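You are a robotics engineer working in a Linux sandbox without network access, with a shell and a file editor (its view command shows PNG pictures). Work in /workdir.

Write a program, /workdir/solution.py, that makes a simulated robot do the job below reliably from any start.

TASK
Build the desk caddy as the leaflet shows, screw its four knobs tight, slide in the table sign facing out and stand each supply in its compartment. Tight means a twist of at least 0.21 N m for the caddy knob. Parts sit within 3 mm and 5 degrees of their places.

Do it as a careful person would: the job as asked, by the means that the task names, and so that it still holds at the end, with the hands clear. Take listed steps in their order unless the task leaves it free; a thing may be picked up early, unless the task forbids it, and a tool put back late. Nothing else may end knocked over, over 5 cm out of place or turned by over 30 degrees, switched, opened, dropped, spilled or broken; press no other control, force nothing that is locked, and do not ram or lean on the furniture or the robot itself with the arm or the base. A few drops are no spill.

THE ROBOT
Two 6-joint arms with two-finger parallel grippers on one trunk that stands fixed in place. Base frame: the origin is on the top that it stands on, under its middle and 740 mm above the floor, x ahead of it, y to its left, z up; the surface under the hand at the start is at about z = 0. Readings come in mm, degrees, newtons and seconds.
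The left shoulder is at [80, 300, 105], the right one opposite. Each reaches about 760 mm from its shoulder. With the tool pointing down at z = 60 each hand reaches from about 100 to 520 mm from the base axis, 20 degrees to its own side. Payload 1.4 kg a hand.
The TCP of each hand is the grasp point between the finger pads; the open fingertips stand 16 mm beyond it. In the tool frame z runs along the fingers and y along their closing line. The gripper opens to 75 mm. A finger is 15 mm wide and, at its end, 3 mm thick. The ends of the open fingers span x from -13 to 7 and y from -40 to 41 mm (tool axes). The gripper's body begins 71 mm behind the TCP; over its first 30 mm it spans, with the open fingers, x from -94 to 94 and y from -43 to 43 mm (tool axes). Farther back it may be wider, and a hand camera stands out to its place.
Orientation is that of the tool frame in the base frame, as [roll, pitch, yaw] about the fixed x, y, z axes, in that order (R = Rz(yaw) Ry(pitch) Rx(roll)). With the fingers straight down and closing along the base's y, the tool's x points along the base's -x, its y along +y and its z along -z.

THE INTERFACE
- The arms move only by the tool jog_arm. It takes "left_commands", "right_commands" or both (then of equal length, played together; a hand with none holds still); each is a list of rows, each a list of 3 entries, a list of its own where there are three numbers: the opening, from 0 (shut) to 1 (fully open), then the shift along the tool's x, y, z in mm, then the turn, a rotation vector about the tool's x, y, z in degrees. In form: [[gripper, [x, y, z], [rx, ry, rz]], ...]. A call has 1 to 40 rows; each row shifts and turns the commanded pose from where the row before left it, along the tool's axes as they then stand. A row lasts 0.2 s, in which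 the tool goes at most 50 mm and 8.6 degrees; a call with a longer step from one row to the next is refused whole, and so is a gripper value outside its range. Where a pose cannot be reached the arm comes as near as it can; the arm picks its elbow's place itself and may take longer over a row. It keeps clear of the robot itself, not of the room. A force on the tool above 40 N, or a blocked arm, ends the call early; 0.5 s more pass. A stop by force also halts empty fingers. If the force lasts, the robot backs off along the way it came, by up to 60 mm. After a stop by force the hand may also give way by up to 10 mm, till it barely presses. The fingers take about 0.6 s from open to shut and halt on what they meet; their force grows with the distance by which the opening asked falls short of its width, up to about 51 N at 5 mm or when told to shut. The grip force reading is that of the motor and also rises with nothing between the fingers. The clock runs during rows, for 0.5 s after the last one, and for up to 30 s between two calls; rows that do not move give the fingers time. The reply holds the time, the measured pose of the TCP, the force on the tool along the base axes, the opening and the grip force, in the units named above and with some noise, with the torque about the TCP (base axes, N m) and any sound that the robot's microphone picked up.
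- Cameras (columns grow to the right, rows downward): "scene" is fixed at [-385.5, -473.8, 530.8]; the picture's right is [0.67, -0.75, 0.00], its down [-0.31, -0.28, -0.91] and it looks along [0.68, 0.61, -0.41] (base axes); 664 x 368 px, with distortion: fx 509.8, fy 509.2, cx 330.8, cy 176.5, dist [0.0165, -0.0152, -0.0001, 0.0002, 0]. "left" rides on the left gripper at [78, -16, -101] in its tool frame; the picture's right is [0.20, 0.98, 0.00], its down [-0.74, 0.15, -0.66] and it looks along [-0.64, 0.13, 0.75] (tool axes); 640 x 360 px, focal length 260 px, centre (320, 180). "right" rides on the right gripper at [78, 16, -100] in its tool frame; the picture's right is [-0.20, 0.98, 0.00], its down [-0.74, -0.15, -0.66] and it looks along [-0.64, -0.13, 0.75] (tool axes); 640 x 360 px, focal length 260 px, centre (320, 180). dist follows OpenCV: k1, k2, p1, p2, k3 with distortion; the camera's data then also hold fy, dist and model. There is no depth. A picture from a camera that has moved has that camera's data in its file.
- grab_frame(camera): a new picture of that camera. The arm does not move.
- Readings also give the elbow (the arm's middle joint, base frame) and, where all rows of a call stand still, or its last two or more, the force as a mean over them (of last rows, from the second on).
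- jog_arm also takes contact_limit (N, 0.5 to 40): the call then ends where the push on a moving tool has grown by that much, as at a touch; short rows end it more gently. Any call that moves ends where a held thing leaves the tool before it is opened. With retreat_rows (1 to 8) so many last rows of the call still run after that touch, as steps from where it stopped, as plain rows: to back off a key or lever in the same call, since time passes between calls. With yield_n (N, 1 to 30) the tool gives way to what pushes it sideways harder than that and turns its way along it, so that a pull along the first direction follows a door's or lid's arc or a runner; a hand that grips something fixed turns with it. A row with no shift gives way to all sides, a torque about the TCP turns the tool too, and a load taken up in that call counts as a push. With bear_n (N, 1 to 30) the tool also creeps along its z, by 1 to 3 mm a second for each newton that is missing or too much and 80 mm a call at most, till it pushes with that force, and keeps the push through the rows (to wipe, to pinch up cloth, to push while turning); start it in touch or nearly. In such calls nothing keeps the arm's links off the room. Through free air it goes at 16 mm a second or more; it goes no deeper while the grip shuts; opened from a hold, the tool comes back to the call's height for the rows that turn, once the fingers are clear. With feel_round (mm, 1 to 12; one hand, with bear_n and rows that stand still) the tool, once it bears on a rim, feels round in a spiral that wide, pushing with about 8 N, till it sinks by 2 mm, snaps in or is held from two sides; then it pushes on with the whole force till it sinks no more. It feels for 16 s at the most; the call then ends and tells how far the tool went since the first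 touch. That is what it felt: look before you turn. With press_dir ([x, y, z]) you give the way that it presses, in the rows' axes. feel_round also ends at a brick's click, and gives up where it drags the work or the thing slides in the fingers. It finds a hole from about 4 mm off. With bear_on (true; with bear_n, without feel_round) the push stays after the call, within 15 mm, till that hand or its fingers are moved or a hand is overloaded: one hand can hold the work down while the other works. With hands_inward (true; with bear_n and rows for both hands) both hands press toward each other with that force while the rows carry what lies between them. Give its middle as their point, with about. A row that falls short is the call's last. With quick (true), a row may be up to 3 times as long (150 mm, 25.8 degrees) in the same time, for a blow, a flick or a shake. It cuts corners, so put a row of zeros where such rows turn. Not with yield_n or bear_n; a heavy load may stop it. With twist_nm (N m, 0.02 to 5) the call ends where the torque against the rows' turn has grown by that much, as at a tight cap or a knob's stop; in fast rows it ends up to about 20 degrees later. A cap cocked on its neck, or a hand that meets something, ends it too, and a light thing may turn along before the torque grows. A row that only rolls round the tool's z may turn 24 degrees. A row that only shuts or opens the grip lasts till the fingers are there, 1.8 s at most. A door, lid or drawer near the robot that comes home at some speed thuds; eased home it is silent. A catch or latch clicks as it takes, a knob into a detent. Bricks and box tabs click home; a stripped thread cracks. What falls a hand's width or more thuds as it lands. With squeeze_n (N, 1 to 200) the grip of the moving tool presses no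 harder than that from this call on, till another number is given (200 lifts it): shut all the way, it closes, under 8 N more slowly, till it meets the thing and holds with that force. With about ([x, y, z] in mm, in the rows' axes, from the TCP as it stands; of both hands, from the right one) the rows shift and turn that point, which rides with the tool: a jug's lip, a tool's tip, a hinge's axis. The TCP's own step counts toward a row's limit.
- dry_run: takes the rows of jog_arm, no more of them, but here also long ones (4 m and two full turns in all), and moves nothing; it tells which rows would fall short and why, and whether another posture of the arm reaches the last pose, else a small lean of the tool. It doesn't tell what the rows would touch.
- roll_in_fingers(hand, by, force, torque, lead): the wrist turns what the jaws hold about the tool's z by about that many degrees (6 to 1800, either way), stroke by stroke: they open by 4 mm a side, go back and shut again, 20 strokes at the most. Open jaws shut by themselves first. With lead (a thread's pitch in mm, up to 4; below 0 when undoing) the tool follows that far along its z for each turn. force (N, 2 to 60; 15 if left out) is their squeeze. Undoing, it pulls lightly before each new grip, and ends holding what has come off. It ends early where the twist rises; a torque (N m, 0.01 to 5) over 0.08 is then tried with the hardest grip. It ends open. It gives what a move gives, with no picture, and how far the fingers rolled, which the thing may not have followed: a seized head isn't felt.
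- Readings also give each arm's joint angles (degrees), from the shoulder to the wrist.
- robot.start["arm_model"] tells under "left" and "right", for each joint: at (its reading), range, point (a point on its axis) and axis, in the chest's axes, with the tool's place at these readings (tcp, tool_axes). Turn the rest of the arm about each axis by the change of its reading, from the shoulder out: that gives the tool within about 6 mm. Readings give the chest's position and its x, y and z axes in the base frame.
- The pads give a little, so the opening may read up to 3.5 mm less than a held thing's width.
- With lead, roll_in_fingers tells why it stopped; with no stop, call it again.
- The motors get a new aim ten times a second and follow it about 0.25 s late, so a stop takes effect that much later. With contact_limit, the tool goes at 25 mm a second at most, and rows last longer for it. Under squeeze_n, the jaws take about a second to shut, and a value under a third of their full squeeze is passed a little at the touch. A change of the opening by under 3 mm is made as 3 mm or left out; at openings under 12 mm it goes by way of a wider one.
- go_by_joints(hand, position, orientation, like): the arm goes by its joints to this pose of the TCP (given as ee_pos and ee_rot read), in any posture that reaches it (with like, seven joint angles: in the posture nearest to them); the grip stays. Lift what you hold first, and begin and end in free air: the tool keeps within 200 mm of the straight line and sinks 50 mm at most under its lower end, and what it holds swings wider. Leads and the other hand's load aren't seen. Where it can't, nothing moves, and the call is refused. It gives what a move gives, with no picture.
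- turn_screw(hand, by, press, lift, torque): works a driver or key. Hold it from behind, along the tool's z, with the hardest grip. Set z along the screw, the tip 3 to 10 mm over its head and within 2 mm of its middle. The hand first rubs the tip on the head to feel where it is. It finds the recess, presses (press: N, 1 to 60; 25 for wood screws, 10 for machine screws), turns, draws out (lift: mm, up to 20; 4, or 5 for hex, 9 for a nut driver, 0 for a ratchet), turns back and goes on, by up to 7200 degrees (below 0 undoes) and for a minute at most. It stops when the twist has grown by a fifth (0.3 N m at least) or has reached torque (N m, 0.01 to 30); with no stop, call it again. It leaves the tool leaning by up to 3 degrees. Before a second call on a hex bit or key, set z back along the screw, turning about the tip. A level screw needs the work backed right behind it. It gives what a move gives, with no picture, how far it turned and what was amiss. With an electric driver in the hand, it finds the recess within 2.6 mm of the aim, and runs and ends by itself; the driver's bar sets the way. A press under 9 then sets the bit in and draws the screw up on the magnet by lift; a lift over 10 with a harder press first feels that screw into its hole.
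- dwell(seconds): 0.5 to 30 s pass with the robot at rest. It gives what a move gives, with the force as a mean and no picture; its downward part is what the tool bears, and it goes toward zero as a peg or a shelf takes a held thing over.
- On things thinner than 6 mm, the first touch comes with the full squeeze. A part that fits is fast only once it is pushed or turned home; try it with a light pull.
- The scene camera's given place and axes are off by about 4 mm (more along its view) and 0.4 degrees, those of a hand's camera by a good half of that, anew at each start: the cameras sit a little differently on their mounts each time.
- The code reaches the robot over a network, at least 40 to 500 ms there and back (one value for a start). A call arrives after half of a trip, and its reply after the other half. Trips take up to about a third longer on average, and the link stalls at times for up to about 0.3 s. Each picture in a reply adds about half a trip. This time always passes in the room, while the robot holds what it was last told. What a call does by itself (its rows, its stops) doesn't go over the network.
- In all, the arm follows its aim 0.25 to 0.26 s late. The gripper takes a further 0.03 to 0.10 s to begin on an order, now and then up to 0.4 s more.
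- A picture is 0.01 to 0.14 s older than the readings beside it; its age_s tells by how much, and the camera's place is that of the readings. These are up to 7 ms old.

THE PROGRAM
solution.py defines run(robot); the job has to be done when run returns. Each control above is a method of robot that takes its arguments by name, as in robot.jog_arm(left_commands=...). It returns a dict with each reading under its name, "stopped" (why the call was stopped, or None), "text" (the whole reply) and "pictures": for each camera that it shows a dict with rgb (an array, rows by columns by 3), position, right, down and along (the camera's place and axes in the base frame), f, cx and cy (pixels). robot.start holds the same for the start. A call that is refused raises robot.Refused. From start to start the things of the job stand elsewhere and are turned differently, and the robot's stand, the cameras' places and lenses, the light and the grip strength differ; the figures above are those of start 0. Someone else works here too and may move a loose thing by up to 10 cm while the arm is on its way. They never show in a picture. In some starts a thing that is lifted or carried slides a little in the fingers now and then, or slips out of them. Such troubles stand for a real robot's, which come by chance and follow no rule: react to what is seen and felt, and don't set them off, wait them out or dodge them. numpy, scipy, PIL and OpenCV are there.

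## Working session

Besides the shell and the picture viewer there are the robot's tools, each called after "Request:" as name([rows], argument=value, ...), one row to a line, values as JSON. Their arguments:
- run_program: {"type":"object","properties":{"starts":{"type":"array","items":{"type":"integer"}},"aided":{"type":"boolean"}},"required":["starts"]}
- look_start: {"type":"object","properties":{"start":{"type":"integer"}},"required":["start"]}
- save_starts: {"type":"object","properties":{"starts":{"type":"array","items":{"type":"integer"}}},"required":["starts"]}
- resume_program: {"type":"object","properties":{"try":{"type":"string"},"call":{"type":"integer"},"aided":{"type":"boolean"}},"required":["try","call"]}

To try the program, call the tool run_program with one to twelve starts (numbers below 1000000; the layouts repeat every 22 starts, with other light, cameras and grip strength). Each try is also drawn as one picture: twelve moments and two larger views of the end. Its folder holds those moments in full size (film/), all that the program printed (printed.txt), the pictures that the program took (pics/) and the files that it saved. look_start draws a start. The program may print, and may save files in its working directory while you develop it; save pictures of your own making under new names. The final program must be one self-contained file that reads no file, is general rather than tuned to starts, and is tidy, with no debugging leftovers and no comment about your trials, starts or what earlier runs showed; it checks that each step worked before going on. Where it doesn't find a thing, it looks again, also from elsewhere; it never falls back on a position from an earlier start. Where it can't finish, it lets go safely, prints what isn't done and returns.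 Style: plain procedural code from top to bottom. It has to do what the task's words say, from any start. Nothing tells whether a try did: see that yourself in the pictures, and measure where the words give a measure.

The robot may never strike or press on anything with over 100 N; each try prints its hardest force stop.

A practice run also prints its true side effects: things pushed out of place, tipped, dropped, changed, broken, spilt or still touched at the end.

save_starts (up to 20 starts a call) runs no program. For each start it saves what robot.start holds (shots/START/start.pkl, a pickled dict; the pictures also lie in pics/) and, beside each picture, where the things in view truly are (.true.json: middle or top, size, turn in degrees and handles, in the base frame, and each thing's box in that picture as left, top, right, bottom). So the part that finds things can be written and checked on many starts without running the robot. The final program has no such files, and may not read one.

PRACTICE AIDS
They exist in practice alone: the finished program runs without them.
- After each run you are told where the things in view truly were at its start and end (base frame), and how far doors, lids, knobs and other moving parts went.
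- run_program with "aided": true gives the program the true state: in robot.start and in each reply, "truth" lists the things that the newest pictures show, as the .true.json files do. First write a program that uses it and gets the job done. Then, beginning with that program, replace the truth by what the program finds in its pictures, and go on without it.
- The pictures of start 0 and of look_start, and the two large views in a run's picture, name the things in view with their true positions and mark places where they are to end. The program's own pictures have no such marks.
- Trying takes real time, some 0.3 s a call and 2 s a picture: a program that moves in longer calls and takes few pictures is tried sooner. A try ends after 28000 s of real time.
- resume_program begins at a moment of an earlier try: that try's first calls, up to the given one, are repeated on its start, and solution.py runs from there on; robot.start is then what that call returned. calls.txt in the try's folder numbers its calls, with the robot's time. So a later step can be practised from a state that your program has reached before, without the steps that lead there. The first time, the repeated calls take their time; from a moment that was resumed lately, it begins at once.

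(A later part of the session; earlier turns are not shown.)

```bash
cd /workdir && cat src/c_vision.py src/e_looking.py
```

```text
# ---------------------------------------------------------------- pictures

USUAL_TINT = np.array([-0.13, -0.11, 5.05])


def log_colours(rgb):
    """Red and blue against green, and the brightness, on a logarithmic scale."""
    log = np.log(cv2.GaussianBlur(rgb.astype(np.float32), (0, 0), 0.8) + 6)
    return np.stack([log[..., 0] - log[..., 1], log[..., 2] - log[..., 1], log.max(2)])


def colour_maps(rgb, tint):
    """For each colour, how much each pixel looks like it; tint is how the table looks to this camera."""
    a, b, light = log_colours(rgb) - np.float32(tint - USUAL_TINT * [1, 1, 0])[:, None, None]
    table = (np.hypot(a - USUAL_TINT[0], b - USUAL_TINT[1]) < 0.05) & (light > -0.7)
    if table.mean() > 0.03:
        light = light - np.median(light[table])
    like = np.zeros((OTHER + 1,) + a.shape, np.float16)
    like[TABLE] = band(a, -0.3, -0.22, -0.08, -0.03) * band(b, -0.36, -0.26, -0.03, 0.05) * ramp(light, -1.1, -0.8)
    like[WOOD] = band(a, 0.0, 0.07, 0.22, 0.32) * band(b, -0.75, -0.55, -0.2, -0.12) * ramp(light, -1.0, -0.7)
    like[BROWN] = band(a, 0.1, 0.22, 0.5, 0.62) * band(b, -0.95, -0.8, -0.24, -0.15)
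    like[RED] = ramp(a, 0.45, 0.65) * ramp(b + 0.6 * a, -0.1, 0.15)
    like[YELLOW] = band(a, -0.1, 0.0, 0.32, 0.42) * ramp(b, -0.62, -0.85)
    like[GREEN] = ramp(a, -0.25, -0.42) * ramp(b, -0.25, -0.42)
    like[BLUE] = ramp(b, 0.15, 0.35) * ramp(a, 0.02, -0.1)
    like[TEAL] = ramp(a, -0.28, -0.42) * band(b, -0.28, -0.18, 0.1, 0.2)
    like[WHITE] = band(a, -0.08, -0.04, 0.05, 0.09) * band(b, -0.2, -0.14, 0.06, 0.12) * ramp(light, -0.6, -0.35)
    like[ORANGE] = ramp(a, 0.4, 0.52) * ramp(b + 0.6 * a, -0.15, -0.35)
    like[PURPLE] = ramp(a, 0.08, 0.2) * ramp(b, 0.2, 0.35)
    like[BLACK] = band(a, -0.16, -0.09, 0.1, 0.18) * band(b, -0.32, -0.22, 0.12, 0.2) * ramp(light, -0.45, -0.75)
    return like


def project(view, points):
    local = apply(inv(view["camera"]), points)
    return view["focal"] * local[..., :2] / np.maximum(local[..., 2:], 1) + view["centre"]


def rays(view, pixels):
    flat = (pixels - view["centre"]) / view["focal"]
    return np.concatenate([flat, np.ones(pixels.shape[:-1] + (1,))], -1) @ view["camera"][:3, :3].T


def inside(view, pixels):
    return ((pixels > 3) & (pixels < np.array(view["rgb"].shape[1::-1]) - 4)).all(-1)


def nearest_pixels(view, points):
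    """Rows and columns at which these points appear."""
    return tuple(np.clip(project(view, points).round()[..., ::-1], 0, np.array(view["rgb"].shape[:2]) - 1).astype(int).T)


def sample(image, pixels):
    image, pixels = np.asarray(image, np.float32), pixels.astype(np.float32)
    return cv2.remap(image, pixels[..., 0], pixels[..., 1], cv2.INTER_LINEAR, borderMode=cv2.BORDER_REPLICATE)


# ---------------------------------------------------------------- fitting shapes to pictures

def cast(bodies, eye, directions):
    """The nearest hit along each ray: how far along, on which body, and its colour."""
    count = len(directions)
    far, who, colour = np.full(count, 1e9), np.full(count, -1), np.full(count, -1)
    for n, body in enumerate(bodies):
        model, start = body["model"], apply(inv(body["pose"]), eye)
        d = directions @ body["pose"][:3, :3]
        d = np.where(np.abs(d) < 1e-9, 1e-9, d)
        enter = np.full((count, len(model["low"])), -1e9)
        leave = -enter
        for i in range(3):
            u, v = np.outer(1 / d[:, i], model["low"][:, i] - start[i]), np.outer(1 / d[:, i], model["high"][:, i] - start[i])
            enter, leave = np.maximum(enter, np.minimum(u, v)), np.minimum(leave, np.maximum(u, v))
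        round_ones = model["cylinders"]
        to_axis, flat = round_ones[:, :2] - start[:2], (d[:, :2] ** 2).sum(1)[:, None]
        middle = d[:, :2] @ to_axis.T / flat
        half = np.sqrt(np.maximum(middle ** 2 - ((to_axis ** 2).sum(1) - (round_ones[:, 2] - 0.03) ** 2) / flat, 0))
        u, v = np.outer(1 / d[:, Z], round_ones[:, 3] - start[Z]), np.outer(1 / d[:, Z], round_ones[:, 4] - start[Z])
        enter = np.c_[enter, np.maximum(middle - half, np.minimum(u, v))]
        leave = np.c_[leave, np.minimum(middle + half, np.maximum(u, v))]
        for planes in model["hulls"]:
            rate = d @ planes[:, :3].T + 1e-12
            at = -(planes[:, :3] @ start + planes[:, 3]) / rate
            enter = np.c_[enter, np.where(rate < 0, at, -1e9).max(1)]
            leave = np.c_[leave, np.where(rate > 0, at, 1e9).min(1)]
        hits = np.where((enter < leave) & (enter > 0), enter, 1e9)
        first, nearest = hits.argmin(1), hits.min(1)
        nearer = nearest < far
        far[nearer], who[nearer], colour[nearer] = nearest[nearer], n, model["colours"][first[nearer]]
    return far, who, colour


def visible_edges(view, bodies):
    """Edge points of the first body that can be seen, their normals in the picture and the colours beside them."""
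    model, T, eye = bodies[0]["model"], bodies[0]["pose"], view["camera"][:3, 3]
    points, directions = [model["points"]], [model["directions"]]
    for x, y, radius, z0, z1, _ in model["cylinders"]:
        dx, dy = apply(inv(T), eye)[:2] - (x, y)
        if np.hypot(dx, dy) > 1.2 * radius and z1 - z0 >= 2:
            heights = spaced(z0, z1, model["step"])[:, None] * [0, 0, 1]
            for a in np.arctan2(dy, dx) + np.arccos(radius / np.hypot(dx, dy)) * np.array([1, -1]):
                points.append([x + radius * np.cos(a), y + radius * np.sin(a), 0] + heights)
                directions.append(np.tile([0, 0, 1.0], (len(heights), 1)))
    points, directions = np.vstack(points), np.vstack(directions)
    world = apply(T, points)
    seen = inside(view, project(view, world)) & ((world - eye) @ view["camera"][:3, Z] > 20)
    seen[seen] = cast(bodies, eye, world[seen] - eye)[0] > 0.997
    points, pixels = points[seen], project(view, world[seen])
    along = project(view, apply(T, points + 0.1 * directions[seen])) - pixels
    normals = along[:, ::-1] * [-1, 1] / (np.linalg.norm(along, axis=1)[:, None] + 1e-9)
    sides = np.array([cast(bodies, eye, rays(view, pixels + s * normals))[2] for s in (-1.2, 1.2)]).T
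    return dict(points=points, normals=normals, sides=sides)


def match_by_colour(view, pixels, edges, reach):
    """For each edge point, where along its normal the expected colours change, and how clearly."""
    steps, sides = np.arange(-reach - 3, reach + 3.01), edges["sides"]
    lines = pixels[:, None] + steps[:, None] * edges["normals"][:, None]
    profile, used = np.zeros(lines.shape[:2]), np.zeros(len(pixels))
    for colour in set(np.unique(sides)) - {-1, OTHER}:
        for side, sign in ((0, 1), (1, -1)):
            chosen = (sides[:, side] == colour) & (sides[:, 1 - side] != colour)
            if chosen.any():
                profile[chosen] += sign * sample(view["like"][colour], lines[chosen])
                used[chosen] += 1
    mean = (profile[:, :-2] + profile[:, 1:-1] + profile[:, 2:]) / 3
    change, steps = (mean[:, :-3] - mean[:, 3:]) / np.maximum(used, 1)[:, None], (steps[5:] + steps[:-5]) / 2
    best = (change * np.exp(-0.5 * (steps / (1.3 * reach)) ** 2)).argmax(1)
    return steps[best], ramp(change[np.arange(len(best)), best], 0.35, 0.7)


def match_by_contrast(view, pixels, edges, reach):
    """For each edge point, where along its normal the nearest clear edge lies, to a fraction of a pixel."""
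    steps, normals = np.arange(-reach - 1.5, reach + 1.51, 0.5), edges["normals"]
    lines = pixels[:, None] + steps[:, None] * normals[:, None]
    profile = sum(sample(view["rgb"], lines + k * (normals[:, ::-1] * [1, -1])[:, None]) for k in (-1, 0, 1)) / 3
    change, steps = np.linalg.norm(profile[:, 3:] - profile[:, :-3], axis=2), (steps[3:] + steps[:-3]) / 2
    peaks = (change[:, 1:-1] >= change[:, 2:]) & (change[:, 1:-1] > change[:, :-2])
    best = (peaks * change[:, 1:-1] * np.exp(-0.5 * (steps[1:-1] / (0.7 * reach)) ** 2)).argmax(1)
    rows = np.arange(len(best))
    before, top, after = (change[rows, best + k] for k in range(3))
    at = steps[best + 1] + 0.25 * (before - after) / np.minimum(before - 2 * top + after, -1e-6)
    return np.clip(at, -reach, reach), peaks[rows, best] * ramp(top, 6, 30)


ROUGH_TO_FINE = [(match_by_colour, 9), (match_by_colour, 5), (match_by_colour, 3),
                 (match_by_contrast, 2.5), (match_by_contrast, 1.5), (match_by_contrast, 1.5)]


def fit(view, bodies, leeway, expected=None, stages=ROUGH_TO_FINE):
    """Moves the first body till its edges lie on those in the picture; returns the share that does.

    leeway tells how far the body may be from the expected pose, along and about its own axes.
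    """
    body, pull, share = bodies[0], np.diag(1.0 / np.square(leeway)), 0.0
    expected = body["pose"] if expected is None else expected
    for match, reach in stages:
        edges = visible_edges(view, bodies)
        points, normals = edges["points"], edges["normals"]
        if len(points) < 8:
            return 0.0
        pixels = project(view, apply(body["pose"], points))
        shift, clarity = match(view, pixels, edges, reach)
        goal = pixels + shift[:, None] * normals
        for cut in (2.0, 1.0, 0.6, 0.6):
            T = inv(view["camera"]) @ body["pose"]
            local = apply(T, points)
            misfit = ((goal - view["focal"] * local[:, :2] / local[:, 2:] - view["centre"]) * normals).sum(1)
            slope = np.c_[normals, -(normals * local[:, :2]).sum(1) / local[:, 2]] * view["focal"] / local[:, 2:] @ T[:3, :3]
            slope = np.c_[slope, np.radians(np.cross(points, slope))]
            weight = clarity * np.maximum(0, 1 - (misfit / (cut * reach)) ** 2) ** 2 / (0.4 * reach) ** 2
            step = np.linalg.solve(slope.T @ (slope * weight[:, None]) + pull,
                                   slope.T @ (weight * misfit) - pull @ offset(expected, body["pose"]))
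            body["pose"] = nudge(body["pose"], step)
        outline = edges["sides"][:, 0] != edges["sides"][:, 1]
        share = ((clarity > 0.2) & (np.abs(misfit) < 0.8))[outline].sum() / max(outline.sum(), 8)
    return share


def outline_scores(view, bodies, poses, blur=3):
    """For each of these poses of the first body, how well the colours change across its outline."""
    edges = visible_edges(view, bodies)
    chosen = np.flatnonzero(edges["sides"][:, 0] != edges["sides"][:, 1])
    chosen = chosen[::1 + len(chosen) // 150]
    scores = np.zeros(len(poses))
    if len(chosen) < 8:
        return scores
    pixels = project(view, apply(poses, edges["points"][chosen]))
    normals, sides = edges["normals"][chosen], edges["sides"][chosen]
    for colour in set(np.unique(sides)) - {OTHER}:
        image = cv2.GaussianBlur(view["like"][max(colour, TABLE)].astype(np.float32), (0, 0), blur)
        for side, sign in ((0, -1), (1, 1)):
            k = sides[:, side] == colour
            if k.any():
                across = sign * blur * normals[k]
                scores += (sample(image, pixels[:, k] + across) - sample(image, pixels[:, k] - across)).sum(1)
    return scores / len(chosen)


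def shifted(T, span, step, turns=(0,)):
    """Poses on a level grid round T, each with these turns."""
    grid = np.arange(-span, span + 1e-6, step)
    shifts = pose(np.array([(x, y, 0) for x in grid for y in grid]))
    return (shifts[:, None] @ turned(T, turns)).reshape(-1, 4, 4)


def colour_share(view, bodies):
    """How much the visible part of the first body has the colours that it should have."""
    pixels = project(view, apply(bodies[0]["pose"], bodies[0]["model"]["points"]))
    (u0, v0), (u1, v1) = pixels.min(0), pixels.max(0)
    grid = np.stack(np.meshgrid(np.linspace(u0, u1, 30), np.linspace(v0, v1, 30)), -1).reshape(-1, 2)
    grid = grid[inside(view, grid)]
    _, who, colour = cast(bodies, view["camera"][:3, 3], rays(view, grid))
    mine = (who == 0) & (colour != OTHER)
    columns, rows = grid[mine].round().astype(int).T
    return view["like"][colour[mine], rows, columns].sum(dtype=float) / max(mine.sum(), 20)


# ---------------------------------------------------------------- looking with the hand cameras

VIEW_SLOPES = np.array([1.23, 0.69], np.float32)
ON_TABLE = [30, 30, 2, 0.6, 0.6, 20]
IN_FINGERS = [1.5, 1, 0.7, 0.5, 1.0, 0.5]
SLIDES = np.array([pose([x, 0, z], spin(Y, turn)) for x in range(-8, 9, 2) for z in range(-8, 17, 2) for turn in range(-18, 19, 3)])


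def look(job, hand):
    picture, width = job["robot"].grab_frame(camera=hand)["pictures"][hand], job["reading"][hand + "_gripper_width"]
    view = dict(rgb=picture["rgb"], like=colour_maps(picture["rgb"], job["tint"][hand]), focal=picture["f"],
                centre=np.array([picture["cx"], picture["cy"]]) - 0.5, hand=hand, joints=motor_joints(job, hand),
                fingers=finger_model(width), free=open_view(job, hand, width))
    place_camera(job, view)
    if job["held"][hand]:
        job["held"][hand]["pose"] = view["tool"] @ job["held"][hand]["grip"]
    return view


def place_camera(job, view):
    view["tool"] = true_pose(job, view["hand"], view["joints"])
    view["camera"] = view["tool"] @ job["mount"][view["hand"]]


def scene(job, view, thing):
    """The thing, followed by all that may hide it in this view or lie behind it."""
    around = standing_things(job) + [t for t in [job["held"][view["hand"]]] if t]
    near = [t for t in around if t is not thing and np.linalg.norm((t["pose"] - thing["pose"])[:2, 3]) < 170]
    return [thing, dict(model=view["fingers"], pose=view["tool"])] + near


def measure_tint(job, views):
    """Learns how the table looks to a camera: it fills most of the ground near the robot."""
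    places = table_places(20).reshape(-1, 3)
    places = places[(places[:, X] < NEAREST_LEAFLET) & (np.abs(places[:, Y]) < NEAREST_WALL)]
    found = np.hstack([log_colours(v["rgb"])[:, *nearest_pixels(v, places[sight_of(v["camera"], v["free"], places) > 0.1])]
                       for v in views])
    tint = job["tint"][views[0]["hand"]] = np.median(found[:, found[2] > np.median(found[2]) - 0.4], 1)
    for view in views:
        view["like"] = colour_maps(view["rgb"], tint)


def measure_mount(job, views):
    """Finds where the camera really sits on its hand from the outline of the open fingers."""
    hand, found = views[0]["hand"], []
    for view in views:
        place_camera(job, view)
        fingers = dict(model=view["fingers"], pose=view["tool"])
        share = fit(view, [fingers], [2.5, 2.5, 2.5, 0.25, 0.25, 0.25], stages=[(match_by_colour, 16)] + ROUGH_TO_FINE)
        found.append((share, inv(fingers["pose"]) @ view["camera"]))
    job["mount"][hand] = max(found, key=lambda f: f[0])[1]


def open_view(job, hand, width):
    """A coarse picture of where the hand does not block its camera's view."""
    grid = np.stack(np.meshgrid(np.linspace(-1, 1, 80) * VIEW_SLOPES[0], np.linspace(-1, 1, 45) * VIEW_SLOPES[1], [1.0]), -1)
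    mount, held = job["mount"][hand], job["held"][hand]
    bodies = [dict(model=finger_model(width), pose=np.eye(4))] + ([dict(held, pose=held["grip"])] if held else [])
    free = cast(bodies, mount[:3, 3], grid.reshape(-1, 3) @ mount[:3, :3].T)[1] < 0
    return cv2.erode(free.reshape(45, 80).astype(np.uint8), np.ones((3, 3)), borderValue=0)


def sight_of(cameras, free, points):
    """How well a camera at each of these poses sees each point: 0 if hidden, 1 if near and from above."""
    local = apply(inv(cameras), points).astype(np.float32)
    slopes = local[..., :2] / np.maximum(local[..., 2:], 1) / VIEW_SLOPES
    columns, rows = np.moveaxis(((np.clip(slopes, -1, 1) + 1) * [39.5, 22]).round().astype(int), -1, 0)
    distance = np.linalg.norm(local, axis=-1)
    return free[rows, columns] * np.minimum(1, (300 / distance) ** 2) * ramp(cameras[..., 2, 3:] / distance, 0.15, 0.6)


def viewpoints(job, hand, points, count=1500):
    """Free postures that see some of these points, and how well each sees each of them."""
    q = job["random"].uniform([-140, -65, 15, 10, 50, -110], [140, 75, 150, 82, 130, 110], (30000, 6))
    tools = true_pose(job, hand, q)
    useful = (tools[:, 2, 2] < -0.55) & (tools[:, 2, 3] > job["floor"] + 25) & (tools[:, 2, 3] < 340)
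    q, cameras = q[useful], tools[useful] @ job["mount"][hand]
    width = job["reading"][hand + "_gripper_width"]
    free = open_view(job, hand, width)
    promise = sight_of(cameras, free, points[::1 + len(points) // 40]).mean(1)
    chosen = np.argsort(-promise * job["random"].uniform(0.2, 1, len(q)))[:count]
    gaps, heights = clearance(job, hand, q[chosen], width, job["held"][hand])
    chosen = chosen[(promise[chosen] > 0) & (gaps > 30) & (heights > job["floor"] + 10)]
    return q[chosen], sight_of(cameras[chosen], free, points)


def effort(job, hand, postures):
    return np.abs(postures - job["aim"][hand]).sum(-1)


def look_over(job, hand, points, count, earlier=()):
    """Takes pictures that together show these points best, beyond what the earlier ones show."""
    postures, sight = viewpoints(job, hand, points, 4000)
    known = sum((sight_of(v["camera"], v["free"], points) for v in earlier), np.zeros(len(points)))
    wanted, views = np.ones(len(postures)), []
    for _ in range(4 * count * (len(postures) > 0)):
        gain = wanted * (np.log(known + sight + 0.1) - np.log(known + 0.1)).sum(1)
        best = np.argmax(gain / (600 + effort(job, hand, postures)))
        wanted *= ramp(np.abs(postures - postures[best]).sum(1), 0, 90)
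        if travel_if_free(job, hand, postures[best]):
            views.append(look(job, hand))
            known = known + sight[best]
        if len(views) == count:
            break
    return views


# ---------------------------------------------------------------- calibration

def solve_errors(job, sightings):
    """Joint errors and shifts of both arms, and the base's place, that explain all sightings of the base."""
    base = job["caddy"]
    usual = np.tile([3, 3, 3, 3, 3, 3, 4, 4, 4.0], 2)

    def misfit(x):
        errors = dict(job, error=dict(left=x[:9], right=x[9:18]))
        found = np.array([true_pose(errors, hand, q) @ seen for hand, q, seen, _ in sightings])
        noise = np.array([s[3] for s in sightings])[:, None] * [0.7, 0.7, 0.7, 0.25, 0.25, 0.2]
        return np.r_[(offset(upright(x[18], x[19], 0, x[20]), found) / noise).ravel(), x[:18] / usual]

    start = np.r_[job["error"]["left"], job["error"]["right"], base["pose"][:2, 3], yaw_of(base["pose"])]
    x = least_squares(misfit, start, loss="soft_l1", f_scale=2).x
    job["error"] = dict(left=x[:9], right=x[9:18])
    base["pose"] = upright(x[18], x[19], 0, x[20])


def most_telling(job, hand, postures, done):
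    """The posture whose picture adds most to what is known about the arm's errors."""
    def slopes(q):
        def base_seen(error):
            return inv(true_pose(dict(error={hand: error}), hand, q)) @ job["caddy"]["pose"]
        return np.stack([offset(base_seen(np.zeros(9)), base_seen(e)) for e in np.eye(9)], -1) / np.c_[[1, 1, 1, 0.3, 0.3, 0.3]]

    known = np.eye(9) / 9 + sum((s.T @ s for s in map(slopes, done)), np.zeros((9, 9)))
    new = slopes(postures)
    gain = np.linalg.slogdet(known + np.swapaxes(new, 1, 2) @ new)[1]
    return postures[np.argmax(gain - 0.004 * effort(job, hand, postures))]


def sight_base(job, view, sightings, span):
    """Fits the base freely to this view and, if it is there, learns from it."""
    seen = dict(job["caddy"])
    bodies = [seen, dict(model=view["fingers"], pose=view["tool"])]
    for reach, step, turns, blur in ((span, 6, range(-12, 13, 4), 5), (9, 3, (-3, 0, 3), 3)):
        poses = shifted(seen["pose"], reach, step, turns)
        seen["pose"] = poses[outline_scores(view, bodies, poses, blur).argmax()]
    share = fit(view, bodies, [30, 30, 20, 5, 5, 10], stages=[(match_by_colour, 14)] * 2 + ROUGH_TO_FINE)
    note("sight base", view["hand"], share, colour_share(view, bodies), offset(job["caddy"]["pose"], seen["pose"]))
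    if share < 0.5 or colour_share(view, bodies) < 0.5:
        return False
    away = np.linalg.norm((view["camera"] - seen["pose"])[:3, 3])
    sightings.append((view["hand"], view["joints"], inv(view["tool"]) @ seen["pose"], max(1, (away / 280) ** 2)))
    solve_errors(job, sightings)
    return True


def calibrate(job, hand, sightings, views):
    """Looks at the base from several postures to learn how the real hand differs from its readings."""
    done, outline = [], np.array([(x, y, 10) for x in (-75, 0, 75) for y in (-75, 0, 75)])
    for attempt in range(14):
        if attempt in (0, 2):
            postures, sight = viewpoints(job, hand, apply(job["caddy"]["pose"], outline), 3000)
            whole = sight.min(1)
            postures = postures[whole > max(0.12, 0.5 * whole.max(initial=0))][:250]
        if len(done) == 8 or len(postures) == 0:
            break
        q = most_telling(job, hand, postures, done)
        postures = postures[(postures != q).any(1)]
        if travel_if_free(job, hand, q):
            views.append(look(job, hand))
            if sight_base(job, views[-1], sightings, 72 if len(done) < 3 else 24):
                done.append(views[-1]["joints"])
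    return len(done) >= 4


# ---------------------------------------------------------------- finding one thing again

def groove_signs(view, bodies):
    """For each quarter turn of a post, evidence that its grooves are on those sides, from its top and its faces."""
    eye, solid = view["camera"][:3, 3], dict(model=SOLID_POST, pose=bodies[0]["pose"])
    signs = np.zeros(4)
    for k, side in enumerate(solid["pose"] @ pose(R=spin(Z, 90.0 * np.arange(4)))):
        spots = [(8.5, 66)] * 2
        if apply(inv(side), eye)[X] - 12 > 0.6 * abs(apply(inv(side), eye)[Y]):
            spots += [(12, z) for z in (25, 35, 45, 55)]
        points = apply(side, np.array([(x, y, z) for x, z in spots for y in (0, -7.5, 7.5)]))
        pixels = project(view, points)
        seen = (inside(view, pixels) & (cast([solid] + bodies[1:], eye, points - eye)[0] > 0.99)).reshape(-1, 3).all(1)
        colours = np.log(sample(view["rgb"], pixels[None])[0] + 6).reshape(-1, 3, 3)
        contrast = np.linalg.norm(colours[:, :1] - colours[:, 1:], axis=2).min(1)
        signs[k] = (np.minimum(contrast, 0.5) - 0.17)[seen].sum()
    return signs + np.roll(signs, -1)


def face_signs(view, bodies):
    """Evidence that a plate is the way round that it is thought to be, and the other way, from its ribs or its face."""
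    telling = np.array([(a * x, b * y, z) for x, y, z in ((4.4, 5, 61.5), (18, 1.5, 42)) for a in (-1, 1) for b in (-1, 1)])
    pixels = project(view, apply(bodies[0]["pose"], telling))
    pixels = pixels[inside(view, pixels)]
    columns, rows = pixels.round().astype(int).T
    expected = []
    for turn in (0, 180):
        plate = dict(bodies[0], pose=bodies[0]["pose"] @ upright(0, 0, 0, turn))
        _, who, colour = cast([plate] + bodies[1:], view["camera"][:3, 3], rays(view, pixels))
        expected.append(np.where(who == 0, colour, OTHER))
    return np.array([(view["like"][mine, rows, columns] - 0.5)[(mine != theirs) & (mine != OTHER)].sum(dtype=float)
                     for mine, theirs in (expected, expected[::-1])])


def has_heading(thing):
    return len(thing["model"]["low"]) > 0 or thing["rest"][Z, Z] < 0.9


def locate(job, view, thing, span=6):
    """Fits a standing thing to this view within span of where it was; tells how well it matches, 0 if it is not there."""
    seen = dict(thing)
    bodies = [seen] + scene(job, view, thing)[1:] + [rack_of(thing)] * thing["rack"]
    turns = range(-45, 45, 9) if thing["model"] is POST else range(-20, 21, 4)
    stages = [(span, 8, range(-42, 43, 6), 6)] * (span > 40) + [(min(span, 28), 4, turns, 4)] * (span > 10) + [(4, 1.5, (-3, 0, 3), 2)]
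    for reach, step, angles, blur in stages:
        poses = shifted(seen["pose"], reach, step, angles if has_heading(thing) else [0])
        seen["pose"] = poses[outline_scores(view, bodies, poses, blur).argmax()]
    level, leeway = levelled(seen["pose"], thing["rest"]), own_axes(thing["rest"], ON_TABLE)
    leeway[5] *= 1 if len(thing["model"]["low"]) else 1e-3
    share = fit(view, bodies, leeway, level, ROUGH_TO_FINE[1:])
    if len(thing["signs"]) > 1:
        signs = (groove_signs if thing["model"] is POST else face_signs)(view, bodies)
        signs *= min(1.0, 200 / np.linalg.norm((view["camera"] - seen["pose"])[:3, 3])) ** 2
        signs += thing["signs"] * (np.abs(offset(thing["pose"], seen["pose"])) < 25).all()
        seen["signs"], turn = np.roll(signs, -signs.argmax()), upright(0, 0, 0, 360 / len(signs) * signs.argmax())
        note("signs", signs)
        if signs.argmax():
            seen["pose"] = seen["pose"] @ turn
            share = fit(view, bodies, own_axes(turn, leeway), level @ turn, ROUGH_TO_FINE[2:])
            seen["rest"] = thing["rest"] @ turn
    colours = colour_share(view, bodies)
    note("locate", thing["name"], share, colours, offset(thing["pose"], seen["pose"]))
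    if share < 0.4 or colours < 0.3:
        return 0
    thing.update(seen)
    return share * colours


def own_axes(T, leeway):
    """A leeway along and about the outer axes, put into those of the pose T."""
    return (np.reshape(leeway, (2, 3)) @ np.abs(T[:3, :3])).ravel()


def locate_in_hand(job, view, thing):
    """Fits the held thing to this view, also as if it had slid; tells whether it is in the fingers.

    The grip is the median of the last fits that agree.
    """
    tool, around, fits = view["tool"], scene(job, view, thing)[1:], []
    slides = tool @ SLIDES @ thing["grip"]
    slid = slides[outline_scores(view, [thing] + around, slides, 2).argmax()]
    for start, expected, trust in ((thing["pose"], tool @ thing["first grip"], 1.2), (slid, slid, 1.0)):
        bodies = [dict(thing, pose=start)] + around
        share = fit(view, bodies, own_axes(thing["grip"], IN_FINGERS), expected, ROUGH_TO_FINE[1:])
        colours = colour_share(view, bodies)
        fits.append((trust * share * colours * (share > 0.4 and colours > 0.3), inv(tool) @ bodies[0]["pose"]))
    match, grip = max(fits, key=lambda f: f[0])
    note("in hand", thing["name"], fits[0][0] / 1.2, fits[1][0], offset(thing["grip"], grip))
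    if not match:
        return False
    if np.abs(offset(thing["grip"], grip)).max() > 2:
        thing["first grip"], thing["fits"] = grip, []
    thing["fits"] = thing["fits"][-4:] + [offset(thing["first grip"], grip)]
    thing["grip"] = nudge(thing["first grip"], np.median(thing["fits"], 0))
    thing["pose"] = tool @ thing["grip"]
    return True
```

```bash
cd /workdir && cat src/f_survey.py src/g_finding.py src/h_planning.py
```

```text
# ---------------------------------------------------------------- finding everything on the table

def table_places(step):
    """A grid over the part of the table that the arms may reach."""
    return np.stack(np.meshgrid(np.arange(-100, 721, step), np.arange(-1000, 1061, step), [0.0], indexing="ij"), -1)[:, :, 0]


def seen_at(view, image, points):
    """The image's values where these points appear."""
    return sample(image, project(view, points.reshape(-1, 3)).reshape(-1, points.shape[-2], 2)).reshape(points.shape[:-1])


def widened(view, colour, pixels):
    return cv2.dilate(view["like"][colour].astype(np.float32), np.ones((pixels, pixels)))


def base_guesses(views):
    """Poses at which a view shows a wooden square with the four stripes round it, the best first."""
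    guesses, places = [], table_places(10).reshape(-1, 3)
    inner = np.array([(x, y, FLOOR) for x in (-40, 0, 40) for y in (-40, 0, 40)])
    stripe = np.array([(x, y, FLOOR) for x in (-22, 0, 22) for y in (-54, -63, -72)])
    for view in views:
        sight = sight_of(view["camera"], view["free"], places)
        near = np.flatnonzero((sight > 0.15) & (places[:, X] < 480))
        near = near[seen_at(view, view["like"][WOOD], places[near, None] + inner).mean(1) > 0.5] if len(near) else near
        if len(near):
            poses = (pose(places[near])[:, None] @ pose(R=spin(Z, np.arange(0, 360.0, 10))))[:800].reshape(-1, 4, 4)
            stripes = [seen_at(view, widened(view, colour, 5), apply(poses @ upright(0, 0, 0, 90 * k), stripe))
                       for k, colour in enumerate((RED, YELLOW, GREEN, BLUE))]
            scores = np.reshape(stripes, (4, -1, 3, 3)).max(3).mean((0, 2))
            scores *= seen_at(view, view["like"][WOOD], apply(poses, inner)).mean(1)
            guesses.append((scores.max() * sight[near[scores.argmax() // 36]] ** 0.2, poses[scores.argmax()], view))
    return sorted(guesses, key=lambda guess: -guess[0])


def nearest_hands(job, place):
    return sorted(job["hands"], key=lambda hand: np.linalg.norm(arm_root(hand) - place))


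def places_near(hand, radius):
    places = table_places(45).reshape(-1, 3)
    return places[(np.linalg.norm(places - arm_root(hand), axis=1) < radius) & (places[:, X] < 560)]


def get_bearings(job):
    """Looks over the table with both hands, finds the base and calibrates on it; returns the views."""
    views, sightings = [], []
    open_views = {hand: [look(job, hand)] for hand in SIDE}
    for hand in SIDE:
        park(job, hand)
        open_views[hand].append(look(job, hand))
        set_opening(job, hand, 0)
    for _ in range(3):
        for hand in SIDE:
            views += look_over(job, hand, places_near(hand, 680), 8, [v for v in views if v["hand"] == hand])
            measure_tint(job, [v for v in views + open_views[hand] if v["hand"] == hand])
            measure_mount(job, open_views[hand])
        for view in views:
            place_camera(job, view)
        for score, job["caddy"]["pose"], view in base_guesses(views)[:6]:
            note("base guess", score, job["caddy"]["pose"][:2, 3], yaw_of(job["caddy"]["pose"]))
            if sight_base(job, view, sightings, 18):
                break
        if sightings:
            break
    else:
        raise RuntimeError("the base is nowhere to be seen")
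    job["caddy"]["state"] = "loose"
    for hand in nearest_hands(job, job["caddy"]["pose"][:3, 3]):
        if not calibrate(job, hand, sightings, views):
            job["hands"].remove(hand)
    for view in views:
        place_camera(job, view)
    return [view for view in views if view["hand"] in job["hands"]]


def table_share(views, points):
    """For each point, how much of the sight of it goes through to the bare table."""
    sight, table = np.zeros((2, len(points)))
    for view in views:
        weight = clear_sight(view, points)
        weight = weight ** 2 * (weight > 0.04)
        sight, table = sight + weight, table + weight * view["like"][TABLE][nearest_pixels(view, points)]
    return table / (sight + 1e-9)


def map_room(job, views):
    """Notes where the leaflets and the walls begin, and where the table is covered by something unknown."""
    for view in views:
        note_cover(job, view)
    places = table_places(10)
    x, y = places[:, 0, X], places[0, :, Y]
    bare = table_share(views, places.reshape(-1, 3)).reshape(len(x), len(y)) > 0.15
    covered = ~ndimage.binary_opening(bare, np.ones((3, 3))) & (x > NEAREST_LEAFLET)[:, None]
    far = np.where(ndimage.binary_opening(covered, np.ones((7, 9))), x[:, None], x[-1]).min(0) - 5
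    job["far edge"], job["back wall"] = (y, ndimage.minimum_filter1d(far, 5)), np.percentile(far, 85)
    lanes = y[bare[x < NEAREST_LEAFLET].mean(0) > 0.25]
    job["side edges"] = (lanes.min(initial=-NEAREST_WALL), lanes.max(initial=NEAREST_WALL))
    job["clutter"] = KDTree(places[~bare][is_vacant(job, places[~bare], 25), :2])


def note_cover(job, view):
    """Notes for each pixel how far off the nearest known thing is that covers it."""
    view["cover"] = np.full(view["rgb"].shape[:2], 1e4, np.float32)
    middles = [(apply(inv(view["camera"]) @ t["pose"], t["model"]["points"].mean(0)), t) for t in standing_things(job)]
    for middle, thing in sorted(middles, key=lambda m: -m[0][Z]):
        if middle[Z] > 80:
            outline = project(view, apply(thing["pose"], thing["model"]["points"])).astype(np.int32)
            cv2.fillConvexPoly(view["cover"], cv2.convexHull(outline), float(middle[Z]))


def clear_sight(view, points):
    """How well the view shows each point, where no known thing is in the way."""
    depth = apply(inv(view["camera"]), points)[..., Z]
    return sight_of(view["camera"], view["free"], points) * (depth < view["cover"][nearest_pixels(view, points)])


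def agreement(views, poses, marks, colours):
    """For each pose, how well the views agree that these marks have one of these colours."""
    points = apply(poses, np.array(marks, float))
    sight, match = np.full(points.shape[:2], 0.1), np.zeros(points.shape[:2])
    for view in views:
        near = np.flatnonzero(sight_of(view["camera"], view["free"], points[:, 0]) > 0.06)
        weight = clear_sight(view, points[near].reshape(-1, 3)).reshape(-1, len(marks))
        image = np.max([widened(view, colour, 4) for colour in colours], 0)
        sight[near] += weight
        match[near] += weight * image[nearest_pixels(view, points[near])].T
    return (match / sight).mean(1)


def is_vacant(job, places, margin=8):
    """Which of these places on the table are not taken by anything known."""
    spots = places[:, None] * [1, 1, 0] + [0, 0, 8]
    return np.min([gap_to_room(job, spots, 0)] + [gap_to_thing(t, spots, margin) for t in standing_things(job)], 0) > 0


def solitude(job, places):
    """Less than 1 for places within something large and unknown."""
    return 1 - 0.5 * ramp(job["clutter"].query_ball_point(places[:, :2], 60, return_length=True), 20, 50)


def likely_poses(job, views, thing):
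    """Where the thing may be, the best first: its colours are there and not round about."""
    marks, colours, (reach, _, top) = thing["marks"], thing["colours"], thing["model"]["bounds"][1]
    places = table_places(6).reshape(-1, 3)
    places = places[is_vacant(job, places)]
    first = agreement(views, pose(places) @ thing["rest"], marks[(marks[:, :2] == 0).all(1)], colours)
    first -= agreement(views, pose(places + [0, 0, top + 15]), [(0, 0, 0)], colours) / 2
    places = places[np.argsort(-first * solitude(job, places))[:max(1, min(700, (first > 0.2).sum()))]]
    poses = (pose(places)[:, None] @ turned(thing["rest"], range(0, 360, 10) if has_heading(thing) else [0])).reshape(-1, 4, 4)
    about = [*(spin(Z, np.arange(0, 360.0, 90)) @ [reach + 14, 0, 0.7 * top]), (0, 0, top + 14)]
    scores = (agreement(views, poses, marks, colours) - agreement(views, poses, about, colours)) * solitude(job, poses[:, :3, 3])
    if thing["rack"]:
        scores *= ramp(agreement(views, poses, RACK_MARKS, [BROWN]), -0.1, 0.5)
    found = []
    while len(found) < 5 + thing["count"] and scores.max() > 0.15:
        found.append(poses[scores.argmax()])
        note("likely", thing["name"], scores.max(), found[-1][:2, 3], yaw_of(found[-1]))
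        scores[np.linalg.norm((poses - found[-1])[:, :2, 3], axis=1) < 35] = 0
    return found


def confirm(job, views, thing):
    """Fits the thing to the views that show its supposed place best; tells how well they bear it out."""
    corners, marks = apply(thing["pose"], np.array(thing["model"]["bounds"])), apply(thing["pose"], thing["marks"])
    sights = np.array([sight_of(v["camera"], v["free"], corners).min() * (clear_sight(v, marks) > 0).mean() for v in views])
    places, matches = [], []
    for n in np.argsort(-sights)[:min(6, (sights > 0.06).sum())]:
        matches.append(locate(job, views[n], thing, 12))
        if matches[-1]:
            places.append(thing["pose"][:3, 3].copy())
            thing["pose"] = levelled(pose(np.median(places, 0), thing["pose"][:3, :3]), thing["rest"])
    note("confirm", thing["name"], thing["pose"][:2, 3], np.array(matches))
    return sum(sorted(matches)[-3:]) / np.clip(len(matches), 1.3, 3)


def find(job, views, kind):
    """Looks in the views for the lost things of this kind."""
    for rest in kind["rests"]:
        lost, candidates = [t for t in lost_things(job) if t["name"] == kind["name"]], []
        for view in views if lost else []:
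            note_cover(job, view)
        for guess in likely_poses(job, views, dict(lost[0], rest=rest)) if lost else []:
            for turn in (0, 180)[:1 + (len(lost[0]["signs"]) == 2)]:
                seen = dict(lost[0], rest=rest, pose=turned(guess, turn), signs=0 * lost[0]["signs"], state="loose")
                candidates.append((confirm(job, views, seen), seen))
        for match, seen in sorted(candidates, key=lambda c: -c[0]):
            if lost and match > 0.45 and is_vacant(job, seen["pose"][None, :3, 3])[0]:
                lost.pop(0).update(seen)
                job["racks"] += [rack_of(seen)] * seen["rack"]
                note("found", seen["name"], match, seen["pose"][:3, 3], yaw_of(seen["pose"]), seen["signs"])


def lost_things(job):
    return [t for t in job["things"] if t["state"] == "lost"]


def find_caddy(job, views):
    """Looks in the views for the caddy near where it was."""
    seen = [dict(job["caddy"]) for _ in views]
    matches = [locate(job, view, caddy, 112) for view, caddy in zip(views, seen)]
    if max(matches, default=0) > 0.4:
        job["caddy"].update(seen[np.argmax(matches)], state="loose")


def look_round(job, places, count, earlier=()):
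    """Takes up to count pictures of these places with each hand that is near them."""
    views = []
    for hand in job["hands"]:
        near = places[np.linalg.norm(places - arm_root(hand), axis=1) < 660]
        if len(near) > len(places) / 5:
            views += look_over(job, hand, near[::1 + len(near) // 400], count, [*earlier, *views])
    return views


def survey(job):
    """Maps the table and finds the things on it, with closer looks at all that is not bare table."""
    views = get_bearings(job)
    map_room(job, views)
    for _ in range(3):
        views += look_round(job, np.pad(job["clutter"].data, ((0, 0), (0, 1))), 4, views)
        for kind in KINDS:
            find(job, views, kind)
        map_room(job, views)
        if not lost_things(job):
            break
    job["floor"] = OVER_CLUTTER


def search(job, thing):
    """Looks for a lost thing, first round where it was last seen and then farther off."""
    job["floor"], views, places = OVER_EVERYTHING, [], table_places(25).reshape(-1, 3)
    for hand in [hand for hand in job["hands"] if not job["held"][hand]]:
        job["opening"][hand] = 0
    for radius, count in ((150, 3), (300, 4), (2000, 8)):
        near = places[np.linalg.norm(places - thing.get("pose", job["caddy"]["pose"])[:3, 3], axis=1) < radius]
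        views += look_round(job, near[gap_to_room(job, near[:, None], 0) > 0], count, views)
        if thing is job["caddy"]:
            find_caddy(job, views)
        else:
            find(job, views, thing)
        if thing["state"] != "lost":
            job["floor"] = OVER_CLUTTER
            return
    raise RuntimeError(f"the {thing['name']} is nowhere to be seen")


# ---------------------------------------------------------------- choosing hand, grasp and seat

EASY, WAY_IN, WAY_OUT, LIFT = 2.7, 20, 12, 25
CADDY_OUTLINE = np.array([(x, y, 8) for x in range(-70, 71, 20) for y in range(-70, 71, 20) if 70 in (abs(x), abs(y))], float)


def supposing(job, thing, T):
    """The job as it would be with the thing at this pose, and that thing."""
    moved = dict(thing, pose=T)
    things = [moved if t is thing else t for t in job["things"]]
    return dict(job, things=things, caddy=things[0]), moved


def tilt_of(tools):
    return np.degrees(np.arccos(np.clip(-tools[..., Z, Z], -1, 1)))


def strain(job, hand, tools, width, ignore=None):
    """For each row of tool poses, how near it comes to the joints' limits and to things; infinite if too near."""
    q = joints_to_reach(job, hand, tools)
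    room, gap = joint_room(q).min(1), np.zeros(len(q))
    within = room > 3
    if within.any():
        gaps, heights = clearance(job, hand, q[within].reshape(-1, 6), width, ignore=ignore)
        gap[within] = np.minimum(gaps, 4 * heights).reshape(within.sum(), -1).min(1)
    chance = job["random"].uniform(0, min(job["troubles"], 4) / 2, len(q))
    return np.where(gap > 0, 1.5 * ramp(room, 16, 3) + ramp(gap, 7, 0) + tilt_of(tools[:, 0]) / 50 + chance, np.inf)


def strain_to_take(job, hand, thing, grasps):
    at = thing["pose"] @ grasps
    before = at @ pose([0, 0, -thing["standoff"]])
    eyes = (before @ job["mount"][hand])[:, None, :3, 3]
    sight_lines = eyes + np.linspace(0.3, 1, 20)[:, None] * (apply(thing["pose"], thing["marks"][0]) - eyes)
    hidden = ramp(gap_to_things(dict(job, racks=[]), sight_lines, np.zeros(20), thing), 12, 0)
    return strain(job, hand, np.stack([at, before, raised(at, LIFT)], 1), thing["thickness"] + WAY_IN) + hidden


def strain_to_seat(job, hand, thing, seats, grasps):
    """The strain for each seat with each grasp; the camera should see much of the caddy from over the seat."""
    tools, which = np.unique((seats[:, None] @ grasps).reshape(-1, 4, 4).round(5), axis=0, return_inverse=True)
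    at, caddy = job["caddy"]["pose"] @ raised(tools, thing["release"]), job["caddy"]["pose"]
    over = raised(at, thing["entry"] + 20 - thing["release"])
    cost = strain(job, hand, np.stack([at, over] + [turned(at, a) for a in thing["swing"]], 1), thing["thickness"] + WAY_OUT)
    seen = sight_of(over @ job["mount"][hand], open_view(job, hand, thing["thickness"]), apply(caddy, CADDY_OUTLINE)) > 0
    cost += ramp(seen.mean(1), 0.55, 0.15) + np.where(tilt_of(at) > thing["steepest"], np.inf, 0)
    return cost[which].reshape(len(seats), -1)


def free_seats(job, thing):
    taken = [t["seat"][:3, 3] for t in job["things"] if t["state"] == "built" and t["name"] == thing["name"]]
    return np.array([s for s in thing["seats"] if all(np.linalg.norm(s[:3, 3] - place) > 20 for place in taken)])


def ways_to_take(job, things):
    """For each hand that can take one of the things, or holds it: the hand, the thing, the grasps and their strain."""
    ways = [(hand, held, inv(held["grip"])[None], np.zeros(1)) for hand, held in job["held"].items() if held]
    for hand in job["hands"] if not ways else []:
        for thing in things:
            cost = strain_to_take(job, hand, thing, thing["grasps"])
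            if np.isfinite(cost).any():
                ways.append((hand, thing, thing["grasps"][np.isfinite(cost)], cost[np.isfinite(cost)]))
    return sorted(ways, key=lambda way: way[3].min())


def best_way(job, ways):
    """The least strain with which a thing can be built in, and the hand, thing, grasp and seat for it."""
    best = (np.inf,)
    for hand, thing, grasps, taking in ways:
        if taking.min() < best[0]:
            seats = free_seats(job, thing)
            cost = taking + strain_to_seat(job, hand, thing, seats, grasps)
            seat, grasp = np.unravel_index(cost.argmin(), cost.shape)
            if cost.min() < best[0]:
                best = (cost.min(), hand, thing, grasps[grasp], seats[seat])
    return best


def gap_on_table(job, points, ignore):
    """For each row of points near the table, the least gap to things, fixtures and whatever else lies about."""
    radii = np.zeros(points.shape[1])
    clutter = job["clutter"].query(points[..., :2])[0].min(1)
    return np.minimum.reduce([gap_to_things(job, points, radii, ignore), gap_to_fixtures(job, points, radii), clutter,
                              gap_to_balls(points, radii, COLUMN_BALLS[:, :3], COLUMN_BALLS[:, 3] + 25)])


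def slide_path(start, goal):
    """Poses by which the caddy slides and turns from start to goal, both included."""
    shift, turn = (goal - start)[:3, 3], wrap(yaw_of(goal) - yaw_of(start))
    shares = np.linspace(0, 1, int(max(np.linalg.norm(shift) / 8, abs(turn) / 4)) + 2)
    return pose(shares[:, None] * shift) @ turned(start, shares * turn)


def best_handle(job, goal):
    """The least strain with which the caddy can be slid to the goal, and the hand, part and grasp for it."""
    caddy, best = job["caddy"], (np.inf,)
    path = slide_path(caddy["pose"], goal)
    gaps = gap_on_table(job, apply(path, CADDY_OUTLINE), caddy)
    if gaps.min() < min(10, gaps[0] - 1):
        return best
    for hand in [hand for hand in job["hands"] if not job["held"][hand]]:
        for part in [t for t in job["things"] if t["state"] == "built" and len(t["handles"])]:
            grasps = part["seat"] @ part["handles"]
            along = path[::3] @ grasps[:, None]
            along = np.concatenate([along, (goal @ grasps)[:, None], raised(goal @ grasps, 50)[:, None]], 1)
            at = caddy["pose"] @ grasps
            cost = strain(job, hand, np.stack([at, at @ pose([0, 0, -part["standoff"]])], 1), part["thickness"] + WAY_IN)
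            cost += strain(job, hand, along, part["thickness"] + WAY_IN, caddy)
            if cost.min() < best[0]:
                best = (cost.min(), hand, part, grasps[cost.argmin()])
    return best


def best_slide(job, ways, limit):
    """The best new pose for the caddy if, with the trouble of getting there, it makes the strain less than the limit."""
    caddy, best = job["caddy"], None
    goals = shifted(caddy["pose"], 70, 35, range(-150, 151, 15))
    steps = offset(caddy["pose"], goals)
    trouble = 1 + np.linalg.norm(steps[:, :2], axis=1) / 50 + np.abs(steps[:, 5]) / 120
    for n in np.argsort(trouble):
        if trouble[n] + ways[0][3].min() > limit:
            break
        handle = best_handle(job, goals[n])
        if np.isfinite(handle[0]):
            cost = trouble[n] + handle[0] / 3 + best_way(supposing(job, caddy, goals[n])[0], ways[:2])[0]
            if cost < limit:
                limit, best = cost - 0.3, handle[1:] + (goals[n],)
    return limit, best


def free_spots(job, thing, count):
    """Upright poses for the thing on bare parts of the table, drawn by chance."""
    places = job["random"].uniform([40, -750, 0], [400, 750, 0], (40 * count, 3))
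    places = places[gap_on_table(job, places[:, None] + [0, 0, 15], thing) > 55][:count]
    return pose(places, spin(Z, job["random"].uniform(0, 360, len(places))))


def best_relay(job, ways, limit):
    """The best spot to stand a thing on and take it anew, if that makes the strain less than the limit."""
    best = None
    for hand, thing, grasps, taking in [way for way in ways if not way[1]["rack"]][:2]:
        spots = free_spots(job, thing, 300)
        for spot in spots[np.argsort(np.linalg.norm((spots - job["caddy"]["pose"])[:, :2, 3], axis=1))[:150]]:
            there, moved = supposing(dict(job, held=dict.fromkeys(SIDE)), thing, spot)
            bringing = 2 + taking + strain_to_take(there, hand, moved, grasps)
            if bringing.min() + 0.5 < limit:
                cost = bringing.min() + best_way(there, ways_to_take(there, [moved]))[0]
                if cost < limit:
                    limit, best = cost - 0.3, (hand, thing, grasps[bringing.argmin()], spot)
    return limit, best


def choose(job, things):
    """What to do next toward building in one of these things: a function and its arguments."""
    ways = ways_to_take(job, things)
    if not ways:
        raise RuntimeError("no hand can take the " + things[0]["name"])
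    limit, *way = best_way(job, ways)
    note("direct", things[0]["name"], limit)
    choice = (build, way) if way else None
    for action, planner in ((slide_caddy, best_slide), (relay, best_relay)) if limit > EASY else ():
        limit, plan = planner(job, ways, min(limit, 12))
        choice = (action, plan) if plan else choice
    if not choice:
        raise RuntimeError(f"no hand can bring the {things[0]['name']} to its seat")
    note("choice", choice[0].__name__, choice[1][0], choice[1][1]["name"], limit, tilt_of(choice[1][2]), choice[1][3][:2, 3], yaw_of(choice[1][3]))
    return choice
```

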